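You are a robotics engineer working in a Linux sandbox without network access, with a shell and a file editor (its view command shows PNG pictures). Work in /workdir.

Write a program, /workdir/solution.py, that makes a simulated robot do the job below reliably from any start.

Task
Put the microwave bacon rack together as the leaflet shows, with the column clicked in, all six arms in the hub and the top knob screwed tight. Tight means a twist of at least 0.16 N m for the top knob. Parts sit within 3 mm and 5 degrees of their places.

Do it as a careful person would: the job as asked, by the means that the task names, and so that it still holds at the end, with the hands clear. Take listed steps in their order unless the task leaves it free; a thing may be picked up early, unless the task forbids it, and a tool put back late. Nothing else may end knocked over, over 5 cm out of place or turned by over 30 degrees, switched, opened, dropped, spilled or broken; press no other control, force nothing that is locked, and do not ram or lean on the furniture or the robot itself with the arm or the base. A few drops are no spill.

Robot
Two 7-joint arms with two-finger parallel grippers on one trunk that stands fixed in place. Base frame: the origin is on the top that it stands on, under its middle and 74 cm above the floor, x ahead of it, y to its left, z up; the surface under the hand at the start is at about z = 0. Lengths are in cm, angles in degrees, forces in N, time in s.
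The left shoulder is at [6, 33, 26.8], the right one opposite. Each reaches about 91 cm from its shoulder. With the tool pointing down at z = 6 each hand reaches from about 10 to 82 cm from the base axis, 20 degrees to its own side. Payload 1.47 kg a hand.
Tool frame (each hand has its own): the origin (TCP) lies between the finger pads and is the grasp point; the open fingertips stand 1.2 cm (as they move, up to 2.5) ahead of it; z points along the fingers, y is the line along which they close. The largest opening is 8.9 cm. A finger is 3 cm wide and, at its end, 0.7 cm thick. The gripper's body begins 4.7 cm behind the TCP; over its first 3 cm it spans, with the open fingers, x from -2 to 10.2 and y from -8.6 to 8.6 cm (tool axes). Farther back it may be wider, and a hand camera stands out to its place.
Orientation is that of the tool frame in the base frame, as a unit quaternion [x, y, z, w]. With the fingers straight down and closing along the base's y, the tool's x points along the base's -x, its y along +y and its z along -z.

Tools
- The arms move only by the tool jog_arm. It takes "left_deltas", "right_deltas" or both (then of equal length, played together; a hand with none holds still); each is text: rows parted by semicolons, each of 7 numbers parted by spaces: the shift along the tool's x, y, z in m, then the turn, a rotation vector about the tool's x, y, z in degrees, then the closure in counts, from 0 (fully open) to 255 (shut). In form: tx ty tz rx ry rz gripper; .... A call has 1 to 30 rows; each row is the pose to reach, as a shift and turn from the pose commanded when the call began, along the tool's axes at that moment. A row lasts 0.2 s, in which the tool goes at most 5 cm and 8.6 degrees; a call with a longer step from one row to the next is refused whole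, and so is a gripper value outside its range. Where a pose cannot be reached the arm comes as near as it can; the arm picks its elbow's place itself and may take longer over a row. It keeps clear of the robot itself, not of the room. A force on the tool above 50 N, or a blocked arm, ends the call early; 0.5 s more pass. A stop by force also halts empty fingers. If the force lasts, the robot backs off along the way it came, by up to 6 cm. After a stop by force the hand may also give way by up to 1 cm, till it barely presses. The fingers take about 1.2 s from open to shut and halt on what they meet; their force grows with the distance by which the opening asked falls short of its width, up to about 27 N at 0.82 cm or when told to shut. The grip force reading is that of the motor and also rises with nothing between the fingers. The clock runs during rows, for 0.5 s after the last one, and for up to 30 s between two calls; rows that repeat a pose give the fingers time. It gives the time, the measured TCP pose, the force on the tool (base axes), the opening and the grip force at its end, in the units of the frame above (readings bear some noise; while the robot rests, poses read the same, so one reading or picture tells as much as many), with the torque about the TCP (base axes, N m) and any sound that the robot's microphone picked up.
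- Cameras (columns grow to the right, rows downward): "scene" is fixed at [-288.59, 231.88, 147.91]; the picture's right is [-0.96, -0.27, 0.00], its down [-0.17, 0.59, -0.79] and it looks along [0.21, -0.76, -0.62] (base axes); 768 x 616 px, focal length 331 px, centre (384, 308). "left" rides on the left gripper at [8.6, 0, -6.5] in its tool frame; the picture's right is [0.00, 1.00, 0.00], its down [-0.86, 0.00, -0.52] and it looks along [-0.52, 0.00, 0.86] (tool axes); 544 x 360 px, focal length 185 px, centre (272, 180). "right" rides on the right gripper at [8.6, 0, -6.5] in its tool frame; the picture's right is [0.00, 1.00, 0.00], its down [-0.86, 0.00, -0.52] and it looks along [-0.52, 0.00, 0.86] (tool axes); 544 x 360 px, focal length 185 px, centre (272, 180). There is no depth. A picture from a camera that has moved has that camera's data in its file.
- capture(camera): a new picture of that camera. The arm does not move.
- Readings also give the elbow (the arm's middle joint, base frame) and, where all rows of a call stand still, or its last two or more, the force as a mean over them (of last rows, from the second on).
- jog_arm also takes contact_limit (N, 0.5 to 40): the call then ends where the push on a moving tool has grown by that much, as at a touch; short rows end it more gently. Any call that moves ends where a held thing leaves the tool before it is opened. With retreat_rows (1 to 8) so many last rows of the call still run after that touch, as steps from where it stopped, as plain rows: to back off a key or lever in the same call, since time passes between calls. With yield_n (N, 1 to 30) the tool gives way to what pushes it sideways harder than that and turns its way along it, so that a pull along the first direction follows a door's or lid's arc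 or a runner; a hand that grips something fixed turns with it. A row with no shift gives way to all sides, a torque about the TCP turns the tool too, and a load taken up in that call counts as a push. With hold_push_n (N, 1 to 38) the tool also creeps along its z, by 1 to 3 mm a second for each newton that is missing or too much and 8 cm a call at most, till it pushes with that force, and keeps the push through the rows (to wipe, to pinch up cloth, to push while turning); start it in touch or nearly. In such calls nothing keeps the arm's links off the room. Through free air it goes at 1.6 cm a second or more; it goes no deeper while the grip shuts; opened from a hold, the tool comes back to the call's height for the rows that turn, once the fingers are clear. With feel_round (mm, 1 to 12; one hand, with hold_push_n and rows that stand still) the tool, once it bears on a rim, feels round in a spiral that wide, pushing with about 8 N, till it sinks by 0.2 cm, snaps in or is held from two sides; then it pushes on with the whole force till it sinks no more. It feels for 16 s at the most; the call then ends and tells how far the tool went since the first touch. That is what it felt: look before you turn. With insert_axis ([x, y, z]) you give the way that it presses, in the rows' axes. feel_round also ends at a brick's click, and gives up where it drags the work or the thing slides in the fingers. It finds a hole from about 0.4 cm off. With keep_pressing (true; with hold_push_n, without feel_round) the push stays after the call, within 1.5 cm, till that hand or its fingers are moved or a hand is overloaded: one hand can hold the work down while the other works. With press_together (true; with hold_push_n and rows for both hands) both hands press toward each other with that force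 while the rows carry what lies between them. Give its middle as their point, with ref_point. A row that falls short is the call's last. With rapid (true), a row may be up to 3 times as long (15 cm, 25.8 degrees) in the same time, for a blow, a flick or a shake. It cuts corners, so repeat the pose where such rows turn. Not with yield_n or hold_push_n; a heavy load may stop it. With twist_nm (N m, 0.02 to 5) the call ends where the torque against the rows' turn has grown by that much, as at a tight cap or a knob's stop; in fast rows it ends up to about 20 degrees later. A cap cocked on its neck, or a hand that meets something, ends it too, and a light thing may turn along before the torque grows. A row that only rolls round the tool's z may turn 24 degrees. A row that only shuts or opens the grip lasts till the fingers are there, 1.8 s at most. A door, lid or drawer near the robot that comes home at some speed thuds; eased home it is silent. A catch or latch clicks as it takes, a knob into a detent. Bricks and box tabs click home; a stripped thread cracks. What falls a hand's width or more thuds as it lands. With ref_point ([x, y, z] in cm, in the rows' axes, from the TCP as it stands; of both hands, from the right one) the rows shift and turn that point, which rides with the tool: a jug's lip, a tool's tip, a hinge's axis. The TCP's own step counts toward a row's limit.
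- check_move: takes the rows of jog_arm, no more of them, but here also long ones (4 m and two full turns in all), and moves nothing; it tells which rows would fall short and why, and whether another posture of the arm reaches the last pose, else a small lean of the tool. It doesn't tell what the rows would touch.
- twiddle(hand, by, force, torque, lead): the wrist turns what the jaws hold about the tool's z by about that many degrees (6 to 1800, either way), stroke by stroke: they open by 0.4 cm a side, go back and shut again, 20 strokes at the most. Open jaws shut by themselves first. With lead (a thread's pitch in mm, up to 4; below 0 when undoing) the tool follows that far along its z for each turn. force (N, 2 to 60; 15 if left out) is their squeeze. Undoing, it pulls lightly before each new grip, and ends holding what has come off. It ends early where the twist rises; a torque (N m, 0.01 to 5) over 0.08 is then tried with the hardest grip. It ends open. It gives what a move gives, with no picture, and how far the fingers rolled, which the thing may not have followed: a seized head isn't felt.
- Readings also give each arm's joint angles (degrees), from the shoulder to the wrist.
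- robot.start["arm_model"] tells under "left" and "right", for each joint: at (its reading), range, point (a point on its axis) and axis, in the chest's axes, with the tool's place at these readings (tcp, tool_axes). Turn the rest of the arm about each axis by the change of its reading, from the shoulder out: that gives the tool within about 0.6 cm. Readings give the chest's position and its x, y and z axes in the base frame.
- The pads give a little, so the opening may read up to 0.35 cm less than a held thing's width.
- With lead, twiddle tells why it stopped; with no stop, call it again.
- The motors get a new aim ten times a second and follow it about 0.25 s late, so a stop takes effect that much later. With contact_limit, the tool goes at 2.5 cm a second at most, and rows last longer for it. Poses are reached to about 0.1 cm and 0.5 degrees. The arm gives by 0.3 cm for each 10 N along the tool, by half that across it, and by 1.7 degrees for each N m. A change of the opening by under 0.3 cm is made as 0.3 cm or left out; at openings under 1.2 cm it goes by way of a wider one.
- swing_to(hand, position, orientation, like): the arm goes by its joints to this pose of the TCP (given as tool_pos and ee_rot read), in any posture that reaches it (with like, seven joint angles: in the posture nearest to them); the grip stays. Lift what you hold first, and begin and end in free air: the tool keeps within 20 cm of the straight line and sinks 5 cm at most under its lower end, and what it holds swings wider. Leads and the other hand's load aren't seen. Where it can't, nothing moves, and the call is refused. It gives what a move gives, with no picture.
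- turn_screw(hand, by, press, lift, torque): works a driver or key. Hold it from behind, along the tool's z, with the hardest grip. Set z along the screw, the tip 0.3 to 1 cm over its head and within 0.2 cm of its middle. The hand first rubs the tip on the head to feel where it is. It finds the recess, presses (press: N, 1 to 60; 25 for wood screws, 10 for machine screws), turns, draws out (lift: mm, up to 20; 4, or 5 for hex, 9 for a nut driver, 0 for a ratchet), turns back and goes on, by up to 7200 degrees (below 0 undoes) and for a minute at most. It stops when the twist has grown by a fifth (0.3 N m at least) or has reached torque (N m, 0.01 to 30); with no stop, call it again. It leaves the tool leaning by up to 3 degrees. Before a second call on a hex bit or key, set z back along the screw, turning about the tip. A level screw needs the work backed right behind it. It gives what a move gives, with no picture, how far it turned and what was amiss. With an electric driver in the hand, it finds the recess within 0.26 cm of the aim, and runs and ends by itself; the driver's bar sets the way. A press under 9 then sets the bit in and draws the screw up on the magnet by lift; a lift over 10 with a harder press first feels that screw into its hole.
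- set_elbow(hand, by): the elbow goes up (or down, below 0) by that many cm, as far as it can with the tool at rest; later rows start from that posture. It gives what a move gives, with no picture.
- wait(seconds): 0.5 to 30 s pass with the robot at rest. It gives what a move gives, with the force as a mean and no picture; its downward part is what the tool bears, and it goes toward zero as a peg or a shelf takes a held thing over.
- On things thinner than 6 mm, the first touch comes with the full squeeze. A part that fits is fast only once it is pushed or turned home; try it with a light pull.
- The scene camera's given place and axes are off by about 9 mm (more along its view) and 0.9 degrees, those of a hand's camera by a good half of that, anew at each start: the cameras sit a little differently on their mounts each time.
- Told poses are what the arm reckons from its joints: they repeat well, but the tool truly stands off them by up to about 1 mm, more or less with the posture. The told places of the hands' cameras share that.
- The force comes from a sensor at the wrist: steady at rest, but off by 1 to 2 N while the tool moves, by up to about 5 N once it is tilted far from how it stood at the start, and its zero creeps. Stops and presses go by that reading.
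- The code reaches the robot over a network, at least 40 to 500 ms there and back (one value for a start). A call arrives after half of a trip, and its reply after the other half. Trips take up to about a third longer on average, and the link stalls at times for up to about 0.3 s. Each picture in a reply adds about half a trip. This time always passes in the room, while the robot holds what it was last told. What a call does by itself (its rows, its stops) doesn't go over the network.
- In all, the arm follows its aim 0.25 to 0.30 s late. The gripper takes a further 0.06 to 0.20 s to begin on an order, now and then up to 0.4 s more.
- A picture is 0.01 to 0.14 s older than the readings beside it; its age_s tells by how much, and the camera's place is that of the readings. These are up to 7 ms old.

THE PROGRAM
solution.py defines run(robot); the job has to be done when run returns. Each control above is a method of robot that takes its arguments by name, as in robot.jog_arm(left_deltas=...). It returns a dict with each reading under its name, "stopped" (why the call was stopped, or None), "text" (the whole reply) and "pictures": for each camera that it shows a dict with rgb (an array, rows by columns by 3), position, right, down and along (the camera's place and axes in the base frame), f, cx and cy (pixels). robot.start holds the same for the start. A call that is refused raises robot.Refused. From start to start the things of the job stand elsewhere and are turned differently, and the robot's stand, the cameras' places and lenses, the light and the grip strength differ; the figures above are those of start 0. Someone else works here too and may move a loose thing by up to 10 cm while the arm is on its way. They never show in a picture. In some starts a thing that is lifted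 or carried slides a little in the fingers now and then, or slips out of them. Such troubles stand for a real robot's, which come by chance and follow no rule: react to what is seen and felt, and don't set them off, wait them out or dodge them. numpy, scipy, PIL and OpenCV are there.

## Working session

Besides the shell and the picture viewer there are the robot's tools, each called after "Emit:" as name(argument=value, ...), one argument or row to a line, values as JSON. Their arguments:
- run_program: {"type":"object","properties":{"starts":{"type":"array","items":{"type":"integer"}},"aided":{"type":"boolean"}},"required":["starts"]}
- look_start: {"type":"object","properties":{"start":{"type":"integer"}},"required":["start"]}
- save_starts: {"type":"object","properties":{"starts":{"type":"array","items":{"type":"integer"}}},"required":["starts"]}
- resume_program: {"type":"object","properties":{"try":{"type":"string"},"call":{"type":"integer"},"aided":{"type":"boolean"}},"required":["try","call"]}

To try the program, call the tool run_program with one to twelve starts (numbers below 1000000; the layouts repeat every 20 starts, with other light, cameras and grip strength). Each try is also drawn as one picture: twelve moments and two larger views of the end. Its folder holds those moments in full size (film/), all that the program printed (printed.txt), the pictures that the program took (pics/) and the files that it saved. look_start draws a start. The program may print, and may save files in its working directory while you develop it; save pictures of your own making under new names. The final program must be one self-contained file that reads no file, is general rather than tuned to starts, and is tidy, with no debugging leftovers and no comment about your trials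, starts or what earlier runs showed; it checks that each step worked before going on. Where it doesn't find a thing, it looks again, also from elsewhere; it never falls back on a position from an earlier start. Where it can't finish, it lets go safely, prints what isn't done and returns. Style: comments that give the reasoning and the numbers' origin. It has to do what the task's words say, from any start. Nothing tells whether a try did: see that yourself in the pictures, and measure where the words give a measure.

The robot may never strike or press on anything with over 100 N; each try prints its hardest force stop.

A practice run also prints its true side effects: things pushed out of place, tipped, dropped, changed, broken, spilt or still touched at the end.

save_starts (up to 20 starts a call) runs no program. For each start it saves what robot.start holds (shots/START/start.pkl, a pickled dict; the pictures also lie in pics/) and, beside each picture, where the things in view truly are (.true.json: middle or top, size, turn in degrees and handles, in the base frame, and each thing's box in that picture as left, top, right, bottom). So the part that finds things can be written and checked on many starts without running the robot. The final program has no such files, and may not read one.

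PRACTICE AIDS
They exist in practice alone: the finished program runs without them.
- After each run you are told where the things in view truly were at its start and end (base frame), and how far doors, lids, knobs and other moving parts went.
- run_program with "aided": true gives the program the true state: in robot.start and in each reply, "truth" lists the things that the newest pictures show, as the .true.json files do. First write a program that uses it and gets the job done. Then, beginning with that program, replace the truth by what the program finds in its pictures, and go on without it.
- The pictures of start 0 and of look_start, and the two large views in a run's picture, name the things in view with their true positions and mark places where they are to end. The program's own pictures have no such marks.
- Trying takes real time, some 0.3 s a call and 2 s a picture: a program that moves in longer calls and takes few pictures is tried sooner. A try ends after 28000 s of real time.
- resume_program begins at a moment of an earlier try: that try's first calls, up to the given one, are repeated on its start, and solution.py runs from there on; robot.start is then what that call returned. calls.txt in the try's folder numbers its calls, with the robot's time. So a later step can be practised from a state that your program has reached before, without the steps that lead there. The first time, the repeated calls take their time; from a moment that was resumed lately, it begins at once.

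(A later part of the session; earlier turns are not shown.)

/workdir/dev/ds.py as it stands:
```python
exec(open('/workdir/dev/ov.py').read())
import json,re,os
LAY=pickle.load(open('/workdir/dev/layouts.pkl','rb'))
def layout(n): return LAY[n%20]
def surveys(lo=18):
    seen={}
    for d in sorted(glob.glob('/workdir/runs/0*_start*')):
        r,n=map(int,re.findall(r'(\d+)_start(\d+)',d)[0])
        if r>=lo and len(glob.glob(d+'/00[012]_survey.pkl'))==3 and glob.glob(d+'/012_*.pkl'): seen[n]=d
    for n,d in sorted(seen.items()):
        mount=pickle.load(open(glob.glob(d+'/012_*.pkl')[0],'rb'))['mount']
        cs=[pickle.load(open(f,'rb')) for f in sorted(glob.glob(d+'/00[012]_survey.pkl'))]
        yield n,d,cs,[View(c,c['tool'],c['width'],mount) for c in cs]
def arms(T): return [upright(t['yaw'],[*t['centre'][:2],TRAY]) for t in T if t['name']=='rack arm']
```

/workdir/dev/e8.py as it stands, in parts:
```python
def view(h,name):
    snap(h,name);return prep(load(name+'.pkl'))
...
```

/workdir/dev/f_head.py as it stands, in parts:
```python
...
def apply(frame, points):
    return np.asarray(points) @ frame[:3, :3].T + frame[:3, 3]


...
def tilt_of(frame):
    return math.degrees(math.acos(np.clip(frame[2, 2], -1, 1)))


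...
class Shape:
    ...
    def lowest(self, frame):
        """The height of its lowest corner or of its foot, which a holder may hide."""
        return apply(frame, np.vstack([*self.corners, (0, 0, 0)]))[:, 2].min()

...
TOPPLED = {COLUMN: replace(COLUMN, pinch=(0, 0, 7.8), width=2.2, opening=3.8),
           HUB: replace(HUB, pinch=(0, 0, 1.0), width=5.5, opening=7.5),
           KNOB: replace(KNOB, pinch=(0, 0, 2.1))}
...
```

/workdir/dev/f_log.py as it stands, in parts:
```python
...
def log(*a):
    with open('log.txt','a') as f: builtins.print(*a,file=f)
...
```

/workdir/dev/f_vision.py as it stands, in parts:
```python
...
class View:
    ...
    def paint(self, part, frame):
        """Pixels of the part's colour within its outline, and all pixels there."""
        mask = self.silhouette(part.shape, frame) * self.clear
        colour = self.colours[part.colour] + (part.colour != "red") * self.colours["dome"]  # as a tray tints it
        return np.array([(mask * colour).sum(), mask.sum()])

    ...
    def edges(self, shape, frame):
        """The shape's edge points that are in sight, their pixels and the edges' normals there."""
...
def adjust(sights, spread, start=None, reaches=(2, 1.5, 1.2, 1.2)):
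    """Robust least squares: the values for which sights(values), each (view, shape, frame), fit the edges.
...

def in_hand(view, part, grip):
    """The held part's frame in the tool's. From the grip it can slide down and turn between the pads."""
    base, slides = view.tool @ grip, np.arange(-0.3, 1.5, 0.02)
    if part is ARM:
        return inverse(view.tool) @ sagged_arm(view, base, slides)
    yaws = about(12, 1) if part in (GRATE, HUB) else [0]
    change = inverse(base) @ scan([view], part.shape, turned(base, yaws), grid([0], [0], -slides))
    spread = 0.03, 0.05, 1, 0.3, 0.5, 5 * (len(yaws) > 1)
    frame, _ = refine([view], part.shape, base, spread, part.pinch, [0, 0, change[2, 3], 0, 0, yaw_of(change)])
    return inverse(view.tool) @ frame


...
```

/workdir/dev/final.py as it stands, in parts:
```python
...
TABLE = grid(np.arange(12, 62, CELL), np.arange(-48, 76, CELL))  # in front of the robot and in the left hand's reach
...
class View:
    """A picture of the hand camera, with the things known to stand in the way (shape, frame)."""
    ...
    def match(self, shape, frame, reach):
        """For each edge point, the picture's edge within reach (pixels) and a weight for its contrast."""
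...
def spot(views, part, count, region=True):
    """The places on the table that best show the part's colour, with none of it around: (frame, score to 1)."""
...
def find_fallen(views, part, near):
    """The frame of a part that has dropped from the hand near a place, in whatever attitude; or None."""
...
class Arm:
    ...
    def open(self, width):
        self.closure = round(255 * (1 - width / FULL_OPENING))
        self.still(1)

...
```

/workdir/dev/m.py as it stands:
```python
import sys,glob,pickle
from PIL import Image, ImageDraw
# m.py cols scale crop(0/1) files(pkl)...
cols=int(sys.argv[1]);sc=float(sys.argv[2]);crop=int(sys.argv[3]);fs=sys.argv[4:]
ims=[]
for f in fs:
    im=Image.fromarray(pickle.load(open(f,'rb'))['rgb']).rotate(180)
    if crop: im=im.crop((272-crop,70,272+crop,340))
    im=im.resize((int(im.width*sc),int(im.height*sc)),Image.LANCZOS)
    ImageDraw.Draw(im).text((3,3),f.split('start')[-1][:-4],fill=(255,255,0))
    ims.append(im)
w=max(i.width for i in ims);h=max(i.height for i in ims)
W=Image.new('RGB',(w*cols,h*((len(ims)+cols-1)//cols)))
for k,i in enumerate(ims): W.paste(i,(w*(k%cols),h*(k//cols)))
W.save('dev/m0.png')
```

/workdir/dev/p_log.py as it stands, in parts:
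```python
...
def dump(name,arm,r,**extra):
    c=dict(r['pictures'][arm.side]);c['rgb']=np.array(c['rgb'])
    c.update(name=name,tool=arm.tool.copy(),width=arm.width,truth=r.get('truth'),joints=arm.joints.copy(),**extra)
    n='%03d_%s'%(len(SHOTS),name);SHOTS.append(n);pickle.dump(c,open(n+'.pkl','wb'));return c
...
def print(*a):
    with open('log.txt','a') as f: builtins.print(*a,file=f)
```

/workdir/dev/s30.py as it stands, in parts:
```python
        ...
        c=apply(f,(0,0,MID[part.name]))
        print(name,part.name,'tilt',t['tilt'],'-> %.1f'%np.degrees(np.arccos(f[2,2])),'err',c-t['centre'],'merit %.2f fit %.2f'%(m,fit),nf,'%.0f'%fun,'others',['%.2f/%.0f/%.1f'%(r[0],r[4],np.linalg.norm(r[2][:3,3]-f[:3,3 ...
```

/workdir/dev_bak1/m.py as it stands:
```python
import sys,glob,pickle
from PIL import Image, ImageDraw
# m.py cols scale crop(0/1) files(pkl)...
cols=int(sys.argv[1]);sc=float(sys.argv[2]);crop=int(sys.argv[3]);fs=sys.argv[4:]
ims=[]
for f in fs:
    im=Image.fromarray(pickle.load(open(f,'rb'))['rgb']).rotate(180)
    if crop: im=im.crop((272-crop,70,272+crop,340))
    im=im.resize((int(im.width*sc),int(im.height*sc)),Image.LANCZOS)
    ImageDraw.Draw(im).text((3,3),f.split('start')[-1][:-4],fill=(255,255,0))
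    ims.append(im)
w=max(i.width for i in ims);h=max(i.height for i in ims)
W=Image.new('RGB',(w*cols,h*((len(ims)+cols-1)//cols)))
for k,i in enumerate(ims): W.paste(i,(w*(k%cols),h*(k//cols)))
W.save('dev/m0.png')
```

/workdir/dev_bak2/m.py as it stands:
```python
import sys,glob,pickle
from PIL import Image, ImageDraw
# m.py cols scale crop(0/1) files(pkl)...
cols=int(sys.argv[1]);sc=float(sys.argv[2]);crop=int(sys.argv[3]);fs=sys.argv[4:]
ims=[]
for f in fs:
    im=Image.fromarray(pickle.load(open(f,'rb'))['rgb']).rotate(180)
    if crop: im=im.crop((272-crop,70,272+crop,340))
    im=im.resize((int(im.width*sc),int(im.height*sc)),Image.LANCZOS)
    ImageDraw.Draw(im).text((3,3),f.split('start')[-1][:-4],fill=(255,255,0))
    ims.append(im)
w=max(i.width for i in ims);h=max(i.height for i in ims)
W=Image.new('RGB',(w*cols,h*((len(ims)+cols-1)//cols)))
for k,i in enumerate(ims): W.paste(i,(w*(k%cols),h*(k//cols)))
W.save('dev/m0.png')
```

```bash
cd /workdir; for s in 1 4 3 5; do echo == $s; grep -v "^ *measure\|in_hand\|^ *pic\|inspect\|press\|line_up\|square_up" runs/035_start$s/log.txt | cut -c1-170 | sed -n '/fit (column/,$p'; done
```

```text
== 1
>fit (column)
 take (column <36.00 39.01 0.45 y29.0 t0.0>)  -> None <36.00 38.95 16.33 y174.8 t0.3> F[ 0.4  0.2 -0.1] T0.02 w1.40 
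   TEXT heard: thud
TRUTH [([35.9, 52.7, 1.6], 90)]
 >recover (column [35.54 40.39 28.08])
  find_fallen (() column [35.54 40.39 28.08])  -> <36.07 42.73 1.74 y90.7 t89.5> 
  >stand_up (column <36.07 42.73 1.74 y90.7 t89.5> 0)
   lower (<31.05 53.71 11.83 y119.6 t90.0>)  -> -0.07 <31.06 53.73 11.76 y119.5 t90.0> F[ 1.2 -0.2  0.1] T-0.11 w2.20 STOP
  find_fallen (() column [28.02 58.9  28.03])  -> <32.01 52.12 0.32 y-55.0 t1.1> 
 >search (column ())
  find (() column 1)  -> (<32.12 51.75 0.45 y2.5 t0.0>) 
 take (column <32.12 51.75 0.45 y2.5 t0.0>)  -> None <32.05 51.81 16.34 y-150.0 t0.1> F[ 0.3 -0.3 -0.1] T0.01 w1.44 
 lower (<33.25 19.89 16.73 y128.1 t0.5>)  -> 0.12 <33.31 19.83 16.85 y128.1 t0.7> F[0.3 0.2 0.7] T0.02 w1.40 STOP
   TEXT heard: snap
>fit (hub)
 take (hub <25.54 39.72 0.45 y30.1 t0.0>)  -> None <25.65 39.80 5.44 y-161.1 t6.4> F[ 0.3 -0.2  0.1] T0.01 w2.68 
   TEXT stopped in row 5 (left hand): the held thing left the tool; the commanded pose is now the measured one
 >recover (hub [25.69 39.84 22.22])
  find_fallen (() hub [25.69 39.84 22.22])  -> <25.46 39.49 0.41 y-90.0 t0.6> 
 >search (hub ())
  find (() hub 1)  -> (<25.47 39.48 0.45 y31.2 t0.0>) 
 take (hub <25.47 39.48 0.45 y31.2 t0.0>)  -> None <25.73 39.56 5.31 y-161.7 t7.0> F[ 0.3 -0.3  0.2] T-0.01 w2.68 
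 lower (<33.53 19.66 18.90 y145.5 t7.2>)  -> -0.01 <33.49 19.68 18.89 y145.6 t6.8> F[-0.5 -0.2  0.7] T0.00 w2.68 STOP
take (knob <18.36 46.50 0.45 y0.0 t0.0>)  -> None <18.71 46.89 4.31 y-132.4 t12.0> F[0.5 0.  0.4] T-0.02 w3.20 
TRUTH [([18.3, 46.5, 1.8], 0)]
>recover (knob [18.68 46.93 28.02])
 find_fallen (() knob [18.68 46.93 28.02])  -> <16.86 47.60 2.73 y-35.2 t80.7> 
 >stand_up (knob <16.86 47.60 2.73 y-35.2 t80.7> 0)
  lower (<31.05 53.71 3.19 y119.6 t70.0>)  -> 0.23 <30.99 53.79 3.42 y119.8 t68.6> F[ 2.2 -1.1  2.9] T-0.17 w3.16 STOP
 find_fallen (() knob [28.19 58.63 28.05])  -> <33.36 49.78 1.11 y119.6 t61.4> 
 >stand_up (knob <33.36 49.78 1.11 y119.6 t61.4> 12)
  lower (<31.05 53.71 3.57 y119.6 t61.4>)  -> -0.15 <30.95 53.72 3.42 y119.2 t61.3> F[ 1.  -0.5  1. ] T-0.10 w3.20 STOP
 find_fallen (() knob [28.48 58.28 28.03])  -> <31.78 52.43 0.36 y-75.2 t1.7> 
TRUTH [([31.7, 52.3, 1.8], 0)]
>withdraw ()
== 4
>fit (column)
 take (column <40.92 43.99 0.45 y31.7 t0.0>)  -> None <40.97 43.94 16.31 y178.6 t0.1> F[-0.2 -0.2  0.1] T0.01 w1.41 
TRUTH [([42.9, 43.0, 10.4], 0)]
 >recover (column [41.99 43.07 28.01])
  find_fallen (() column [41.99 43.07 28.01])  -> <42.91 43.05 0.33 y-150.0 t0.4> 
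 >search (column ())
  find (() column 1)  -> (<42.81 43.06 0.45 y-29.5 t0.0>) 
 take (column <42.81 43.06 0.45 y-29.5 t0.0>)  -> None <42.87 43.04 16.31 y178.9 t0.1> F[-0.3 -0.3  0.3] T0.00 w1.41 
 lower (<26.47 24.55 16.71 y133.3 t0.4>)  -> 0.13 <26.53 24.54 16.84 y133.2 t0.4> F[-0.4 -0.3  0.5] T0.00 w1.41 STOP
   TEXT heard: snap
>fit (hub)
 take (hub <30.46 44.69 0.45 y30.1 t0.0>)  -> None <30.42 44.70 5.19 y-154.3 t0.1> F[ 0.  -0.5  0.4] T0.01 w2.77 
   TEXT heard: thud
TRUTH [([39.6, 54.6, 2.2], 0)]
 >recover (hub [31.64 59.24 28.  ])
  find_fallen (() hub [31.64 59.24 28.  ])  -> <39.58 54.53 0.44 y-60.1 t0.5> 
 >search (hub ())
  find (() hub 1)  -> (<39.58 54.52 0.45 y-0.5 t0.0>) 
 take (hub <39.58 54.52 0.45 y-0.5 t0.0>)  -> None <39.50 54.54 5.24 y-147.5 t0.0> F[ 0.2 -0.7  0.8] T0.00 w2.77 
 lower (<26.50 24.52 18.84 y136.0 t0.1>)  -> -0.01 <26.52 24.56 18.83 y136.4 t0.3> F[-0.3 -0.3  1. ] T0.01 w2.77 STOP
take (knob <23.26 51.46 0.45 y0.0 t0.0>)  -> None <23.24 51.53 4.01 y-133.0 t0.3> F[ 0.2 -1.1  0.9] T0.02 w3.19 
   TEXT heard: thud
TRUTH [([22.7, 64.0, 1.8], 62)]
>recover (knob [23.31 51.57 27.97])
 find_fallen (() knob [23.31 51.57 27.97])  -> <21.95 65.76 1.13 y-67.9 t70.5> 
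 >stand_up (knob <21.95 65.76 1.13 y-67.9 t70.5> 0)
 !stand_up Lost('the fingers did not close on the knob')
 find_fallen (() knob [22.78 63.94  3.72])  -> <22.62 63.60 3.55 y76.4 t19.6> 
 >stand_up (knob <22.62 63.60 3.55 y76.4 t19.6> 12)
!posture [-42.   2. -22. 106.   3. 100.  28.] [-63.   1.  -0. 106.   2. 100.  29.]
  lower (<36.00 58.75 2.67 y120.6 t70.0>)  -> 0.84 <35.99 58.79 3.51 y120.8 t69.1> F[1.2 0.  4.6] T-0.10 w3.19 
 find_fallen (() knob [33.09 63.49 28.01])  -> <38.92 56.99 1.09 y167.7 t61.1> 
 >stand_up (knob <38.92 56.99 1.09 y167.7 t61.1> -12)
  lower (<36.00 58.75 3.50 y120.6 t61.1>)  -> -0.11 <36.01 58.62 3.39 y120.7 t61.2> F[ 0.5 -0.6  1.5] T-0.05 w3.27 STOP
 find_fallen (() knob [33.36 63.23 27.97])  -> <36.75 58.92 1.25 y-78.9 t52.2> 
 >stand_up (knob <36.75 58.92 1.25 y-78.9 t52.2> 0)
  lower (<36.00 58.75 3.79 y120.6 t52.2>)  -> -0.22 <35.98 58.66 3.57 y120.6 t52.5> F[ 0.1 -0.4  1.5] T-0.01 w3.19 STOP
 find_fallen (() knob [33.6  62.76 27.93])  -> <36.20 56.04 1.91 y116.7 t89.1> 
 >stand_up (knob <36.20 56.04 1.91 y116.7 t89.1> 12)
  lower (<36.00 58.75 3.24 y120.6 t70.0>)  -> 0.29 <36.03 58.70 3.53 y120.4 t69.2> F[1.  1.1 2.5] T-0.13 w3.23 STOP
 find_fallen (() knob [33.08 63.56 27.99])  -> <37.00 57.42 0.30 y-90.5 t3.4> 
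TRUTH [([37.0, 57.3, 1.8], 0)]
>withdraw ()
== 3
>fit (column)
 take (column <35.21 38.69 0.45 y-21.8 t0.0>)  -> None <35.24 38.67 16.28 y177.7 t0.3> F[ 0.  -0.4 -0.1] T0.00 w1.39 
   TEXT heard: thud
TRUTH [([23.3, 27.1, 1.1], 90)]
 >recover (column [34.25 37.6  27.99])
  find_fallen (() column [34.25 37.6  27.99])  -> <45.76 36.78 10.66 y59.2 t64.2> 
  >stand_up (column <45.76 36.78 10.66 y59.2 t64.2> 0)
  !stand_up Lost('the fingers did not close on the column')
  find_fallen (() column [50.81 46.76  7.37])  -> None 
 >search (column ())
  find (() column 1)  -> () 
  find (() column 1)  -> () 
  find (() column 1)  -> () 
  find (() column 1)  -> () 
 !search Trouble('no column is to be seen standing on the table')
!fit Trouble('no column is to be seen standing on the table')
take (knob <17.60 46.39 0.45 y0.0 t0.0>)  -> None <17.93 46.71 4.35 y-130.9 t13.2> F[-0.3  1.2  0.3] T0.03 w3.17 
   TEXT heard: thud
TRUTH [([22.6, 44.7, 1.8], 180)]
>recover (knob [18.04 46.63 28.04])
 find_fallen (() knob [18.04 46.63 28.04])  -> <22.48 44.81 0.36 y13.8 t20.8> 
 >stand_up (knob <22.48 44.81 0.36 y13.8 t20.8> 0)
  lower (<30.46 53.53 5.02 y120.0 t20.8>)  -> 0.32 <30.38 53.44 5.34 y119.9 t20.4> F[0.4 0.7 5.7] T-0.02 w1.55 
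 find_fallen (() knob [29.31 55.29 28.  ])  -> <30.88 52.42 3.24 y150.0 t2.0> 
 >stand_up (knob <30.88 52.42 3.24 y150.0 t2.0> 12)
 !stand_up Lost('the fingers did not close on the knob')
 find_fallen (() knob [31.26 53.38  3.65])  -> <30.91 52.38 3.31 y104.6 t3.2> 
 >stand_up (knob <30.91 52.38 3.31 y104.6 t3.2> -12)
 !stand_up Lost('the fingers did not close on the knob')
 find_fallen (() knob [30.51 53.28  3.65])  -> <31.34 52.42 3.38 y118.9 t5.5> 
 >stand_up (knob <31.34 52.42 3.38 y118.9 t5.5> 0)
  lower (<30.46 53.53 2.80 y120.0 t70.0>)  -> 0.67 <30.38 53.79 3.47 y120.4 t69.1> F[-0.9  3.   6.9] T-0.11 w3.17 
 find_fallen (() knob [27.59 58.54 28.04])  -> <30.53 53.43 2.03 y-58.9 t89.8> 
 >stand_up (knob <30.53 53.43 2.03 y-58.9 t89.8> 12)
  lower (<30.46 53.53 3.18 y120.0 t70.0>)  -> 0.23 <30.45 53.64 3.41 y120.1 t69.1> F[-1.2  2.4  6. ] T-0.03 w3.23 STOP
 find_fallen (() knob [27.62 58.49 28.  ])  -> <31.47 52.06 0.38 y-44.5 t1.3> 
TRUTH [([31.4, 52.0, 1.8], 0)]
>withdraw ()
== 5
>fit (column)
 take (column <31.01 43.95 0.45 y26.4 t0.0>)  -> None <31.00 43.94 16.27 y177.6 t0.4> F[-0.1  0.4  0.1] T0.00 w1.40 
TRUTH [([43.9, 53.0, 1.1], 90)]
 >recover (column [31.52 44.62 28.04])
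  find_fallen (() column [31.52 44.62 28.04])  -> <38.74 44.43 1.04 y73.6 t89.7> 
  >stand_up (column <38.74 44.43 1.04 y73.6 t89.7> 0)
   lower (<26.26 58.84 11.91 y131.9 t89.7>)  -> -0.00 <26.34 58.80 11.91 y131.8 t89.9> F[ 0.2 -0.6 -0.1] T0.04 w2.12 STOP
  find_fallen (() column [22.36 63.21 28.03])  -> <27.95 56.98 0.32 y-35.0 t0.3> 
 >search (column ())
  find (() column 1)  -> (<27.95 56.82 0.45 y-31.4 t0.0>) 
 take (column <27.95 56.82 0.45 y-31.4 t0.0>)  -> None <27.94 56.89 16.26 y-125.4 t0.1> F[-0.1  0.3 -0.3] T0.00 w1.40 
 lower (<23.98 24.81 17.11 y135.1 t0.2>)  -> 0.03 <23.94 24.80 17.14 y134.7 t0.5> F[-0.1  0.2  0.2] T0.00 w1.40 STOP
   TEXT heard: snap
>fit (hub)
 take (hub <20.54 44.70 0.45 y29.8 t0.0>)  -> None <20.86 44.92 5.49 y-141.4 t11.3> F[-0.1  0.3  0. ] T0.00 w2.81 
   TEXT heard: thud
TRUTH [([27.4, 58.2, 2.2], 0)]
 >recover (hub [22.07 58.36 28.09])
  find_fallen (() hub [22.07 58.36 28.09])  -> <27.48 58.19 0.41 y-60.1 t1.0> 
 >search (hub ())
  find (() hub 1)  -> (<27.44 58.22 0.45 y1.9 t0.0>) 
 take (hub <27.44 58.22 0.45 y1.9 t0.0>)  -> None <27.42 58.13 5.22 y-130.5 t0.1> F[-0.1 -0.2  0.2] T-0.01 w2.76 
 lower (<23.99 24.79 18.79 y153.0 t0.2>)  -> -0.00 <24.02 24.81 18.79 y153.2 t0.6> F[-1.   0.5  0.3] T-0.01 w2.76 STOP
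take (knob <13.37 51.46 0.45 y0.0 t0.0>)  -> None <13.48 51.77 4.12 y-111.8 t8.3> F[-0.5  0.  -0.1] T0.00 w3.20 
TRUTH [([13.3, 51.4, 1.8], 0)]
>recover (knob [13.38 51.81 27.98])
 find_fallen (() knob [13.38 51.81 27.98])  -> <13.36 51.52 0.35 y44.9 t2.1> 
TRUTH []
>withdraw ()
```

```bash
cd /workdir; cat dev/s28.py | head -40; cat dev/s33.py; ls runs/035_start3 | grep survey | head -24 | tr '\n' ' '; python dev/m.py 3 0.8 0 $(ls runs/035_start3/*survey.pkl | sed -n '4,11p')
```

```text
exec(open('/workdir/dev/ds.py').read())
import time
from dataclasses import replace
def cases():
    for d in sorted(glob.glob('/workdir/runs/033_start*'))+['/workdir/runs/031_start73','/workdir/runs/029_start2']+sorted(glob.glob('/workdir/runs/034_start*')):
        F=sorted(glob.glob(d+'/*_survey.pkl'))
        F=F[3:11] if '031' in d else F[-8:]
        cs=[pickle.load(open(f,'rb')) for f in F]
        T={t['name']:t for c in cs for t in c['truth']}
        yield d.split('/')[-1],cs,[View(c,c['tool'],c['width'],c['mount']) for c in cs],T
NAMES={'column':'rack column','hub':'rack hub','knob':'top knob'}
MID={'column':9.95,'hub':1.75,'knob':1.4}
def attitude(frame,middle,tilt,yaw=0): return frame@upright(yaw)@pose(rotation=turn([0,tilt,0]))@pose([0,0,-middle])
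def find_fallen(views,part):
    found=[]
    mid=MID[part.name]
    if part is COLUMN:
        guesses=[f for f,s in spot(views,part,2)]
        for z in (1.3,2.7,4.5,7):
            guesses+=[attitude(at_height(f,z),mid-2,90) for f,s in spot(views,replace(part,bands=((z,0,0.8,2,3),),half_length=4),2) if s>0.2]
        for g in guesses:
            tips=[g@nudge([0,0,0,a,b,0],(0,0,mid)) for a in about(3,3) for b in about(30,3)] if g[2,2]<0.5 else [g@nudge([0,0,0,a,b,0],(0,0,mid)) for a in about(10,2.5) for b in about(10,2.5)]
            f=scan(views,part.shape,tips,grid(about(0.9,0.3),about(0.6,0.3),[0]))
            f,_=refine(views,part.shape,f,(1,1,0,5,5,0),(0,0,mid))
            f=scan(views,part.shape,[f,f@nudge([0,0,0,0,180,0],(0,0,mid-2))],grid([0],[0],about(8,0.1)))
            f,fit=refine(views,part.shape,f,(1,1,1,5,5,0),(0,0,mid))
            found.append((f,fit))
    else:
        for g,s in spot(views,part,2):
            g=at_height(g,mid+0.45)
            tips=[attitude(g,mid,t,y) for t in range(0,181,15) for y in np.linspace(0,360,max(1,round(24*math.sin(math.radians(t)))),endpoint=False)]
            f=scan(views,part.shape,tips,grid(*[about(0.5,0.25)]*3))
            f=scan(views,part.shape,turned(f,all_yaws(part)[::5]),grid(*[about(0.3,0.1)]*3))
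            found.append(refine(views,part.shape,f,(1,1,1,10,10,0),(0,0,mid)))
    out=[]
    for f,fit in found:
        col,area=sum(v.paint(part,f) for v in views)
        out.append((fit*col/(area+100),fit,f))
    return sorted(out,key=lambda e:-e[0])
if __name__=='__main__':
exec(open('/workdir/dev/ds.py').read())
import time
FF=find_fallen
__name__='x'
exec(open('/workdir/dev/s28.py').read().split("def attitude")[0].replace("exec(open('/workdir/dev/ds.py').read())",""))
for k,(name,cs,V,T) in enumerate(cases()):
    if k%2!=int(sys.argv[1]): continue
    n=int(name.split('start')[1])
    for part in (COLUMN,HUB,KNOB):
        if part.name not in sys.argv[2]: continue
        t=T[NAMES[part.name]]
        if '031' in name and part is not COLUMN or '029' in name and part is not HUB: continue
        near=np.array([x['centre'] for x in layout(n) if x['name']==NAMES[part.name]][0]) if part is COLUMN else np.array(t['centre'])+[8,-10,0]
        t0=time.time();f=FF(V,TOPPLED[part],near)
        if f is None: print(name,part.name,'none');continue
        c=apply(f,(0,0,MID[part.name]))
        print(name,part.name,'tilt',t['tilt'],'-> %.1f'%tilt_of(f),'err',c-t['centre'],'%.0fs'%(time.time()-t0),flush=True)
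000_survey.pkl 001_survey.pkl 002_survey.pkl 023_survey.pkl 024_survey.pkl 025_survey.pkl 026_survey.pkl 027_survey.pkl 028_survey.pkl 029_survey.pkl 030_survey.pkl 031_survey.pkl 032_survey.pkl 033_survey.pkl 034_survey.pkl 035_survey.pkl 036_survey.pkl 037_survey.pkl 038_survey.pkl 039_survey.pkl 040_survey.pkl 041_survey.pkl 042_survey.pkl 043_survey.pkl 
```

View /workdir/dev/m0.png

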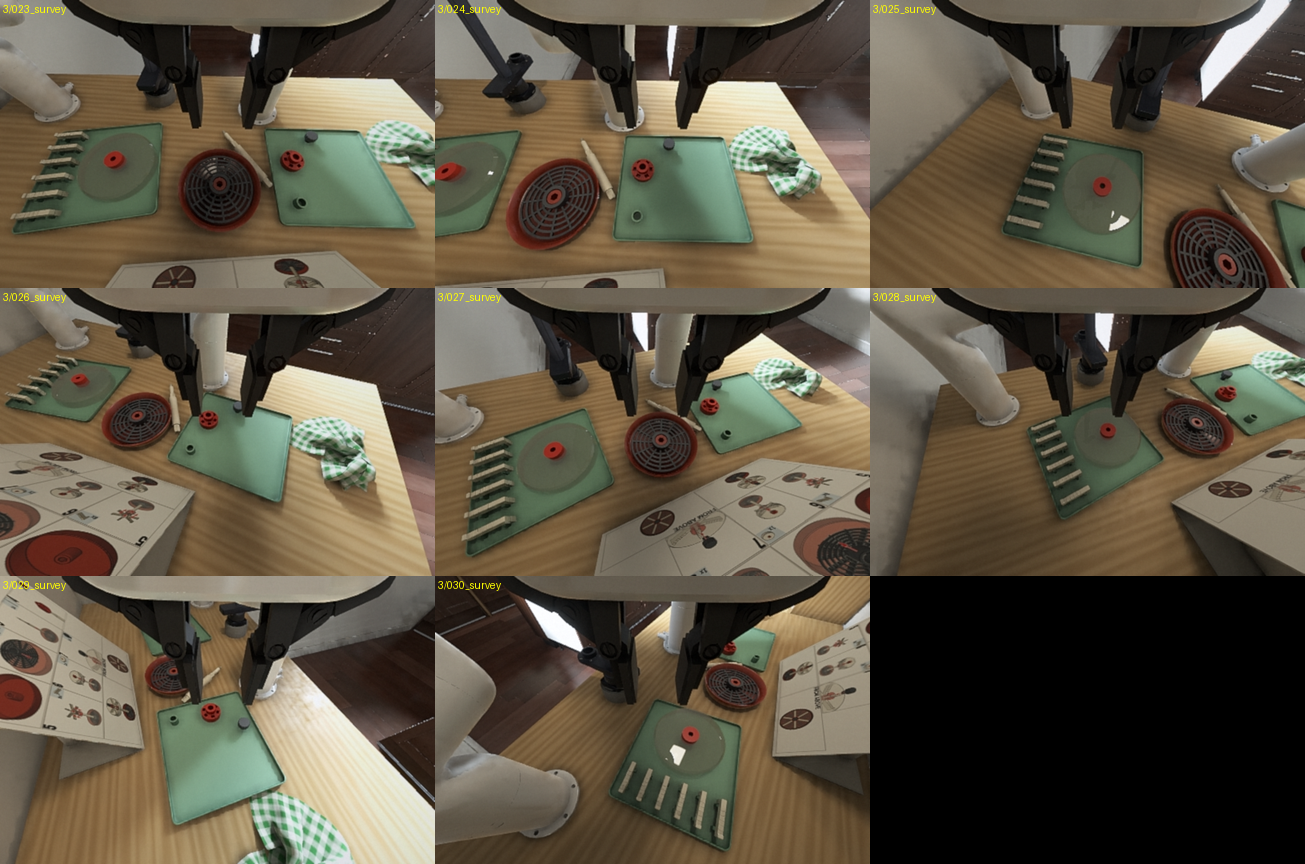

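```bash
cd /workdir; cat dev/ds.py | head -30; cat > dev/u1.py <<'E'
exec(open('/workdir/dev/ds.py').read())
import time,re
NAMES={'column':'rack column','hub':'rack hub','knob':'top knob'}
MID={'column':9.95,'hub':1.75,'knob':1.4}
def cases():
    out=[]
    for d in sorted(glob.glob('/workdir/runs/03[4-9]_start*')+glob.glob('/workdir/runs/04*_start*')):
        L=open(d+'/log.txt').read().splitlines();last=0
        for l in L:
            m=re.match(r' *pic (\d+)',l)
            if m: last=int(m[1])
            m=re.match(r' *find_fallen \(\(\) (\w+) \[(.*?)\]',l)
            if m: out.append((d.split('/')[-1]+'/%d'%last,m[1],np.array(m[2].split(),float),[d+'/%03d_survey.pkl'%k for k in range(last-7,last+1)]))
    for d in sorted(glob.glob('/workdir/runs/033_start*'))+['/workdir/runs/031_start73','/workdir/runs/029_start2']:
        F=sorted(glob.glob(d+'/*_survey.pkl'));F=F[3:11] if '031' in d else F[-8:];n=int(d.split('start')[1])
        for p in (['column'] if '031' in d else ['hub'] if '029' in d else NAMES):
            out.append((d.split('/')[-1],p,np.array([x['centre'] for x in layout(n) if x['name']==NAMES[p]][0]) if p=='column' else None,F))
    return out
def load(case):
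    name,p,near,F=case
    cs=[pickle.load(open(f,'rb')) for f in F];T={t['name']:t for c in cs for t in c['truth']};t=T.get(NAMES[p])
    if near is None: near=np.array(t['centre'])+[8,-10,0]
    return [View(c,c['tool'],c['width'],c['mount']) for c in cs],t,near,{q.name:q for q in TOPPLED.values()}[p]
if __name__=='__main__':
    for k,c in enumerate([c for c in cases() if c[1] in sys.argv[2]]):
        if k%2!=int(sys.argv[1]): continue
        V,t,near,part=load(c)
        if t is None: continue
        t0=time.time();f=find_fallen(V,part,near)
        if f is None: print(c[0],part.name,'none');continue
        print(c[0],part.name,'tilt',t['tilt'],'-> %.1f'%tilt_of(f),'err',apply(f,(0,0,MID[part.name]))-t['centre'],'%.0fs'%(time.time()-t0),flush=True)
E
cat > dev/u2.py <<'E'
__name__='x';exec(open('/workdir/dev/u1.py').read())
for c in cases():
    if c[1]!='column': continue
    V,t,near,part=load(c)
    if t is None or t['tilt']<45: continue
    region=np.linalg.norm(TABLE-near[:2],axis=2)<22
    s=''
    for z in (1.5,3,4.5,7):
        sp=spot(V,replace(part,bands=((z,0,0.8,2,3),),half_length=5),4,region)
        s+=' | '+' '.join('%.2f/%.0f'%(sc,np.linalg.norm(f[:2,3]-t['centre'][:2])) for f,sc in sp)
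    print(c[0],t['centre'][2],t['tilt'],s,flush=True)
E
export OMP_NUM_THREADS=1 OPENBLAS_NUM_THREADS=1; python dev/u2.py
```

```text
exec(open('/workdir/dev/ov.py').read())
import json,re,os
LAY=pickle.load(open('/workdir/dev/layouts.pkl','rb'))
def layout(n): return LAY[n%20]
def surveys(lo=18):
    seen={}
    for d in sorted(glob.glob('/workdir/runs/0*_start*')):
        r,n=map(int,re.findall(r'(\d+)_start(\d+)',d)[0])
        if r>=lo and len(glob.glob(d+'/00[012]_survey.pkl'))==3 and glob.glob(d+'/012_*.pkl'): seen[n]=d
    for n,d in sorted(seen.items()):
        mount=pickle.load(open(glob.glob(d+'/012_*.pkl')[0],'rb'))['mount']
        cs=[pickle.load(open(f,'rb')) for f in sorted(glob.glob(d+'/00[012]_survey.pkl'))]
        yield n,d,cs,[View(c,c['tool'],c['width'],mount) for c in cs]
def arms(T): return [upright(t['yaw'],[*t['centre'][:2],TRAY]) for t in T if t['name']=='rack arm']
034_start1/30 1.9 88  | 0.85/3 0.66/6 0.52/0 0.50/39 | 0.67/2 0.64/2 0.50/5 0.45/39 | 0.35/37 0.34/39 0.33/35 0.33/27 | 0.30/36 0.28/39 0.27/41 0.26/34
034_start1/38 1.9 87  | 0.84/3 0.79/0 0.76/3 0.65/6 | 0.72/3 0.68/1 0.67/3 0.57/6 | 0.31/4 0.27/3 0.25/4 0.23/6 | 0.14/4 0.12/4 0.11/6 0.11/14
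034_start4/30 1.1 90  | 0.56/4 0.50/3 0.48/1 0.42/18 | 0.51/4 0.45/1 0.41/7 0.39/2 | 0.36/3 0.36/6 0.32/3 0.29/1 | 0.27/8 0.26/2 0.25/26 0.24/5
034_start4/38 1.1 90  | 0.58/4 0.54/3 0.51/1 0.49/19 | 0.52/4 0.50/18 0.47/1 0.42/7 | 0.45/17 0.39/16 0.36/4 0.34/7 | 0.33/18 0.28/15 0.27/8 0.26/3
034_start7/30 1.5 90  | 0.84/3 0.81/0 0.75/3 0.62/6 | 0.61/3 0.57/1 0.50/4 0.47/24 | 0.38/24 0.32/33 0.31/29 0.31/25 | 0.33/26 0.28/35 0.28/25 0.27/32
035_start1/30 1.6 90  | 0.87/3 0.78/0 0.69/6 0.67/3 | 0.78/3 0.69/0 0.64/6 0.61/3 | 0.61/3 0.56/6 0.55/1 0.44/3 | 0.34/3 0.34/7 0.30/24 0.28/26
035_start2/30 1.5 90  | 0.89/3 0.81/0 0.71/3 0.71/6 | 0.67/3 0.57/1 0.55/6 0.42/3 | 0.30/21 0.26/34 0.23/21 0.23/3 | 0.27/27 0.24/7 0.22/28 0.22/29
035_start3/30 1.1 90  | 0.79/3 0.65/0 0.63/6 0.62/3 | 0.47/26 0.46/4 0.42/23 0.40/3 | 0.41/26 0.36/24 0.34/25 0.33/23 | 0.29/29 0.28/24 0.27/23 0.26/25
035_start3/38 1.1 90  | 0.49/24 0.45/22 0.41/22 0.41/26 | 0.47/25 0.43/27 0.38/23 0.37/22 | 0.44/26 0.38/24 0.37/51 0.36/28 | 0.37/49 0.32/50 0.30/28 0.29/51
035_start5/30 1.1 90  | 0.71/3 0.66/0 0.63/4 0.52/6 | 0.51/3 0.45/0 0.43/3 0.40/28 | 0.33/28 0.30/9 0.29/25 0.28/37 | 0.32/37 0.26/27 0.26/8 0.24/24
033_start0 1.5 90  | 0.75/3 0.71/1 0.64/4 0.61/6 | 0.60/3 0.53/1 0.47/3 0.45/6 | 0.36/32 0.35/35 0.34/18 0.32/20 | 0.25/19 0.23/36 0.23/1 0.23/20
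033_start1 1.1 90  | 0.58/3 0.56/4 0.53/0 0.49/19 | 0.53/3 0.52/2 0.43/5 0.42/18 | 0.46/3 0.44/0 0.38/6 0.36/3 | 0.33/2 0.30/5 0.26/8 0.25/1
033_start2 1.9 99  | 0.60/2 0.52/5 0.51/2 0.43/22 | 0.78/4 0.58/7 0.57/1 0.38/10 | 0.35/4 0.27/23 0.26/2 0.26/7 | 0.30/9 0.22/11 0.21/14 0.20/23
033_start4 1.5 90  | 0.87/3 0.82/0 0.74/3 0.70/6 | 0.79/4 0.73/1 0.66/7 0.64/2 | 0.63/3 0.58/6 0.55/0 0.44/9 | 0.34/5 0.34/8 0.29/2 0.28/17
033_start6 7.4 61  | 0.48/12 0.45/7 0.44/8 0.42/15 | 0.42/12 0.39/9 0.37/15 0.36/4 | 0.39/3 0.33/11 0.32/6 0.31/1 | 0.33/11 0.28/1 0.28/2 0.26/17
033_start7 2.1 97  | 0.64/2 0.60/1 0.52/5 0.50/20 | 0.80/4 0.65/1 0.61/7 0.47/3 | 0.34/21 0.31/26 0.31/24 0.30/22 | 0.32/32 0.31/23 0.27/27 0.26/22
031_start73 4.1 90  | 0.51/1 0.48/2 0.48/4 0.45/16 | 0.66/4 0.62/2 0.55/7 0.55/5 | 0.67/3 0.64/3 0.64/1 0.56/6 | 0.41/2 0.39/1 0.35/4 0.35/24
```

```bash
cd /workdir; cat > dev/u3.py <<'E'
__name__='x';exec(open('/workdir/dev/u1.py').read())
import inspect
src=open('/workdir/dev/f_vision.py').read().split('def find_fallen')[1].split('def in_hand')[0]
src='def ff'+src.replace("        merit =","        fits=adjust(lambda v:[(view,part.shape,frame) for view in views],np.eye(6)[0]*1e-3,reaches=(1.2,))[1];cnt=[len(view.edges(part.shape,frame)[0]) for view in views];ALL.append((frame,fit,np.array(fits),np.array(cnt),sum(view.paint(part, frame) for view in views)))\n        merit =")
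exec(src)
R={}
for k,c in enumerate([c for c in cases() if c[1] in sys.argv[2]]):
    if k%2!=int(sys.argv[1]): continue
    V,t,near,part=load(c)
    if t is None: continue
    ALL=[];ff(V,part,near);R[c[0],c[1]]=(t,ALL)
pickle.dump(R,open('/tmp/u3_%s.pkl'%sys.argv[1],'wb'))
E
export OMP_NUM_THREADS=1 OPENBLAS_NUM_THREADS=1; python dev/u3.py 0 column,hub,knob > /tmp/o0 2>&1 & python dev/u3.py 1 column,hub,knob > /tmp/o1 2>&1; wait; cat /tmp/o0 /tmp/o1
```

```text
Still running in the background as job /tmp/bash_jobs.1000/4659f53c84f1 (pid 9583).
```

```bash
cd /workdir; cat /tmp/o0 /tmp/o1; cat > dev/u4.py <<'E'
exec(open('/workdir/dev/ds.py').read())
MID={'column':9.95,'hub':1.75,'knob':1.4}
R={**pickle.load(open('/tmp/u3_0.pkl','rb')),**pickle.load(open('/tmp/u3_1.pkl','rb'))}
P={q.name:q for q in TOPPLED.values()}
M={'old':lambda f,fit,fits,cnt,pa:(fit>0.6)*fit**2*(pa@[1,-.5]),
   'sum':lambda f,fit,fits,cnt,pa:(fits*np.maximum(cnt,20)).sum(),
   'mean':lambda f,fit,fits,cnt,pa:(fits*np.maximum(cnt,20)).sum()/(cnt.sum()+100),
   'mean*share':lambda f,fit,fits,cnt,pa:(fits*np.maximum(cnt,20)).sum()/(cnt.sum()+100)*pa[0]/(pa[1]+50),
   'mean2*paint':lambda f,fit,fits,cnt,pa:((fits*np.maximum(cnt,20)).sum()/(cnt.sum()+100))**2*(pa@[1,-.5]),
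   'mean2*col':lambda f,fit,fits,cnt,pa:((fits*np.maximum(cnt,20)).sum()/(cnt.sum()+100))**2*(pa@[1,-.3]),
   }
for p in MID:
  tot={m:0 for m in M};n=0
  for (name,q),(t,A) in sorted(R.items()):
    if q!=p: continue
    A=[a for a in A if P[p].shape.lowest(a[0])>-0.4]
    ok=[np.linalg.norm(apply(a[0],(0,0,MID[p]))-t['centre'])<0.7 and abs(tilt_of(a[0])-t['tilt'])<(5 if p=='column' else 12) for a in A]
    s='';n+=1
    for m,fn in M.items():
        v=np.array([fn(*a) for a in A]);good=max([x for x,o in zip(v,ok) if o] or [0]);bad=max([x for x,o in zip(v,ok) if not o] or [0])
        s+=' | %.3g %.3g%s'%(good,bad,'' if good>bad else ' X');tot[m]+=good>bad
    print(name,p,t['tilt'],sum(ok),len(ok),s)
  print(p,n,tot)
E
python dev/u4.py
```

```text
031_start73 column 90 12 35  | 1.66e+03 1.1e+03 | 1.75e+03 1.02e+03 | 0.648 0.384 | 0.589 0.34 | 1.25e+03 412 | 1.85e+03 618
033_start0 column 90 7 37  | 2.31e+03 1.38e+03 | 1.4e+03 914 | 0.664 0.444 | 0.625 0.373 | 1.3e+03 427 | 1.87e+03 674
033_start1 column 90 9 38  | 2.82e+03 2.43e+03 | 1.47e+03 952 | 0.739 0.514 | 0.722 0.499 | 2.03e+03 946 | 2.87e+03 1.34e+03
033_start15 column 10 1 28  | 2.85e+03 0 | 1.74e+03 698 | 0.718 0.286 | 0.652 0.207 | 1.85e+03 139 | 2.75e+03 281
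033_start16 column 4 3 30  | 1.7e+03 667 | 1.3e+03 612 | 0.618 0.396 | 0.545 0.352 | 1.06e+03 274 | 1.6e+03 412
033_start2 column 99 2 33  | 2.02e+03 1.45e+03 | 1.04e+03 888 | 0.632 0.513 | 0.574 0.472 | 1.03e+03 748 | 1.53e+03 1.1e+03
033_start4 column 90 13 36  | 2.41e+03 1.8e+03 | 1.67e+03 1.44e+03 | 0.808 0.602 | 0.793 0.54 | 2.06e+03 968 | 2.9e+03 1.39e+03
033_start6 column 61 0 28  | 0 719 X | 0 687 X | 0 0.38 X | 0 0.341 X | 0 324 X | 0 557 X
033_start7 column 97 5 34  | 1.66e+03 1.05e+03 | 1.42e+03 1.07e+03 | 0.653 0.481 | 0.637 0.457 | 1.14e+03 654 | 1.61e+03 940
034_start1/30 column 88 5 32  | 1.74e+03 1.49e+03 | 1.58e+03 1.24e+03 | 0.682 0.541 | 0.645 0.482 | 1.09e+03 606 | 1.58e+03 910
034_start1/38 column 87 4 36  | 1.66e+03 1.14e+03 | 1.64e+03 1.21e+03 | 0.706 0.522 | 0.665 0.468 | 1.18e+03 543 | 1.7e+03 789
034_start1/46 column 0 4 36  | 1.9e+03 429 | 1.41e+03 833 | 0.7 0.394 | 0.676 0.339 | 1.36e+03 355 | 1.94e+03 547
034_start4/30 column 90 3 28  | 1.87e+03 2.02e+03 X | 1.03e+03 935 | 0.664 0.584 | 0.644 0.564 | 1.15e+03 892 | 1.63e+03 1.27e+03
034_start4/38 column 90 5 34  | 2.12e+03 1.47e+03 | 1.17e+03 762 | 0.739 0.569 | 0.714 0.455 | 1.3e+03 490 | 1.84e+03 696
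034_start7/30 column 90 6 38  | 1.88e+03 1.1e+03 | 1.44e+03 1.02e+03 | 0.606 0.443 | 0.591 0.408 | 961 445 | 1.36e+03 653
034_start7/38 column 0 5 36  | 1.64e+03 1.02e+03 | 1.32e+03 808 | 0.673 0.412 | 0.633 0.354 | 1.3e+03 399 | 1.88e+03 617
035_start1/30 column 90 12 33  | 2.26e+03 1.9e+03 | 1.76e+03 1.43e+03 | 0.798 0.641 | 0.772 0.617 | 1.77e+03 1.13e+03 | 2.52e+03 1.61e+03
035_start1/38 column 0 4 36  | 2.09e+03 1.38e+03 | 1.54e+03 936 | 0.712 0.443 | 0.685 0.384 | 1.42e+03 439 | 2.03e+03 673
035_start2/30 column 90 9 39  | 2.2e+03 1.14e+03 | 1.69e+03 844 | 0.737 0.38 | 0.721 0.317 | 1.6e+03 329 | 2.25e+03 508
035_start2/38 column 0 3 41  | 2.02e+03 141 | 1.5e+03 674 | 0.735 0.331 | 0.701 0.25 | 1.55e+03 193 | 2.23e+03 340
035_start3/30 column 90 1 32  | 348 441 X | 1.4e+03 920 | 0.589 0.384 | 0.356 0.25 | 203 236 X | 570 372
035_start3/38 column 90 0 30  | 0 0 X | 0 651 X | 0 0.305 X | 0 0.232 X | 0 214 X | 0 336 X
035_start4/30 column 0 3 30  | 2.22e+03 0 | 1.44e+03 531 | 0.699 0.32 | 0.65 0.264 | 1.57e+03 157 | 2.3e+03 250
035_start5/30 column 90 6 34  | 2.92e+03 2.01e+03 | 1.43e+03 1.1e+03 | 0.759 0.568 | 0.719 0.472 | 1.86e+03 786 | 2.68e+03 1.26e+03
035_start5/38 column 0 2 36  | 1.8e+03 69.8 | 1.41e+03 745 | 0.781 0.4 | 0.712 0.191 | 1.24e+03 13.3 | 1.83e+03 190
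035_start7/30 column 0 2 36  | 1.24e+03 0 | 1.26e+03 881 | 0.561 0.393 | 0.49 0.316 | 858 356 | 1.31e+03 586
column 26 {'old': np.int64(22), 'sum': np.int64(24), 'mean': np.int64(24), 'mean*share': np.int64(24), 'mean2*paint': np.int64(23), 'mean2*col': np.int64(24)}
029_start2 hub 135 2 26  | 1.85e+03 1.6e+03 | 1.03e+03 1.18e+03 X | 0.714 0.464 | 0.684 0.414 | 1.25e+03 449 | 1.78e+03 683
033_start0 hub 0 2 26  | 1.14e+03 60.2 | 2.2e+03 1.2e+03 | 0.767 0.498 | 0.613 0.282 | 816 167 | 1.35e+03 318
033_start1 hub 0 2 26  | 1.01e+03 355 | 2.28e+03 1.31e+03 | 0.792 0.529 | 0.636 0.293 | 789 162 | 1.29e+03 302
033_start15 hub 0 2 26  | 1.1e+03 0 | 2.32e+03 1.12e+03 | 0.806 0.411 | 0.65 0.295 | 876 172 | 1.43e+03 309
033_start16 hub 0 2 26  | 1.17e+03 567 | 1.9e+03 982 | 0.689 0.458 | 0.553 0.274 | 803 192 | 1.32e+03 335
033_start2 hub 0 2 26  | 1.35e+03 0 | 2.3e+03 1.32e+03 | 0.798 0.563 | 0.666 0.299 | 1.09e+03 200 | 1.73e+03 386
033_start4 hub 0 2 26  | 981 389 | 2.16e+03 1.21e+03 | 0.752 0.455 | 0.606 0.31 | 811 212 | 1.33e+03 381
033_start6 hub 0 2 26  | 1.61e+03 0 | 2.5e+03 1.36e+03 | 0.86 0.511 | 0.693 0.34 | 1.19e+03 281 | 1.95e+03 516
033_start7 hub 0 2 25  | 904 541 | 1.79e+03 1.23e+03 | 0.627 0.446 | 0.492 0.328 | 559 250 | 942 457
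034_start1/69 hub 134 4 26  | 1.59e+03 1.21e+03 | 984 1.02e+03 X | 0.765 0.495 | 0.666 0.415 | 1.21e+03 477 | 1.84e+03 752
034_start1/77 hub 133 2 26  | 1.56e+03 1.27e+03 | 1.33e+03 1.16e+03 | 0.683 0.481 | 0.588 0.35 | 877 326 | 1.35e+03 601
034_start1/85 hub 0 2 26  | 1.26e+03 332 | 2.36e+03 1.29e+03 | 0.825 0.444 | 0.676 0.337 | 1.01e+03 252 | 1.62e+03 441
034_start7/61 hub 0 2 26  | 993 653 | 1.73e+03 1.05e+03 | 0.623 0.461 | 0.499 0.346 | 653 318 | 1.08e+03 563
035_start1/61 hub 0 2 26  | 699 187 | 2.18e+03 1.24e+03 | 0.795 0.488 | 0.582 0.275 | 511 90.8 | 930 228
035_start2/61 hub 0 2 26  | 1.35e+03 612 | 2.3e+03 1.38e+03 | 0.801 0.476 | 0.664 0.373 | 1.07e+03 342 | 1.7e+03 576
035_start4/53 hub 0 2 26  | 1.77e+03 826 | 2.02e+03 1.13e+03 | 0.776 0.452 | 0.659 0.348 | 1.27e+03 358 | 1.98e+03 588
035_start5/61 hub 0 2 26  | 1.13e+03 516 | 2.3e+03 1.17e+03 | 0.807 0.434 | 0.675 0.322 | 942 192 | 1.49e+03 346
035_start7/53 hub 0 2 26  | 1.2e+03 696 | 1.81e+03 895 | 0.676 0.427 | 0.559 0.32 | 828 273 | 1.32e+03 486
hub 18 {'old': np.int64(18), 'sum': np.int64(16), 'mean': np.int64(18), 'mean*share': np.int64(18), 'mean2*paint': np.int64(18), 'mean2*col': np.int64(18)}
033_start0 knob 90 2 26  | 279 229 | 849 732 | 0.751 0.679 | 0.525 0.435 | 177 115 | 336 233
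033_start1 knob 62 1 26  | 199 101 | 780 551 | 0.732 0.496 | 0.55 0.33 | 154 54.5 | 260 110
033_start15 knob 159 2 26  | 279 313 X | 799 570 | 0.684 0.582 | 0.52 0.447 | 175 126 | 295 211
033_start16 knob 62 4 26  | 306 328 X | 552 603 X | 0.632 0.545 | 0.494 0.422 | 178 129 | 293 215
033_start2 knob 62 4 26  | 241 169 | 680 491 | 0.719 0.517 | 0.504 0.356 | 172 82.9 | 325 161
033_start4 knob 62 2 26  | 428 221 | 702 570 | 0.642 0.546 | 0.512 0.362 | 224 93 | 364 196
033_start6 knob 180 2 24  | 383 336 | 934 771 | 0.792 0.632 | 0.58 0.448 | 267 185 | 477 347
033_start7 knob 180 2 23  | 131 186 X | 699 626 | 0.61 0.59 | 0.41 0.398 | 92.5 87.5 | 186 174
035_start1/81 knob 0 1 24  | 226 263 X | 510 509 | 0.724 0.681 | 0.55 0.519 | 147 125 | 245 208
035_start1/89 knob 62 3 26  | 432 300 | 820 609 | 0.773 0.571 | 0.614 0.4 | 295 125 | 480 216
035_start1/97 knob 0 2 26  | 441 398 | 667 546 | 0.772 0.614 | 0.605 0.482 | 296 185 | 488 304
035_start2/81 knob 0 2 25  | 335 215 | 601 537 | 0.712 0.573 | 0.56 0.444 | 203 123 | 332 203
035_start3/105 knob 0 3 26  | 287 257 | 655 548 | 0.757 0.596 | 0.514 0.412 | 187 119 | 374 229
035_start3/65 knob 180 3 22  | 104 114 X | 644 504 | 0.693 0.525 | 0.419 0.316 | 64.2 36.4 | 159 91.9
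035_start3/73 knob 180 3 21  | 213 186 | 889 591 | 0.75 0.531 | 0.498 0.353 | 159 78.5 | 330 163
035_start3/81 knob 180 3 25  | 235 208 | 930 693 | 0.79 0.632 | 0.526 0.427 | 179 117 | 369 234
035_start3/89 knob 180 3 25  | 240 210 | 900 699 | 0.763 0.588 | 0.505 0.394 | 167 100 | 348 205
035_start3/97 knob 90 3 26  | 224 213 | 751 526 | 0.777 0.57 | 0.498 0.362 | 152 78.4 | 340 179
035_start4/105 knob 90 2 26  | 417 379 | 875 603 | 0.791 0.608 | 0.571 0.408 | 290 141 | 530 272
035_start4/113 knob 0 3 26  | 487 350 | 593 477 | 0.741 0.584 | 0.574 0.461 | 327 206 | 551 340
035_start4/73 knob 62 1 26  | 193 192 | 329 530 X | 0.403 0.465 X | 0.291 0.333 X | 59.6 79.4 X | 108 146 X
035_start4/81 knob 62 0 25  | 0 183 X | 0 504 X | 0 0.46 X | 0 0.333 X | 0 80.5 X | 0 141 X
035_start4/89 knob 62 1 26  | 477 187 | 704 582 | 0.743 0.531 | 0.587 0.332 | 319 76.2 | 524 182
035_start4/97 knob 0 2 26  | 518 531 X | 622 516 | 0.782 0.62 | 0.601 0.485 | 354 225 | 599 374
035_start5/81 knob 0 2 26  | 115 99.5 | 334 346 X | 0.713 0.558 | 0.476 0.378 | 66.1 42.1 | 125 77.1
035_start7/73 knob 0 2 23  | 241 162 | 518 425 | 0.634 0.512 | 0.444 0.358 | 116 74 | 218 139
knob 26 {'old': np.int64(19), 'sum': np.int64(22), 'mean': np.int64(24), 'mean*share': np.int64(24), 'mean2*paint': np.int64(24), 'mean2*col': np.int64(24)}
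```

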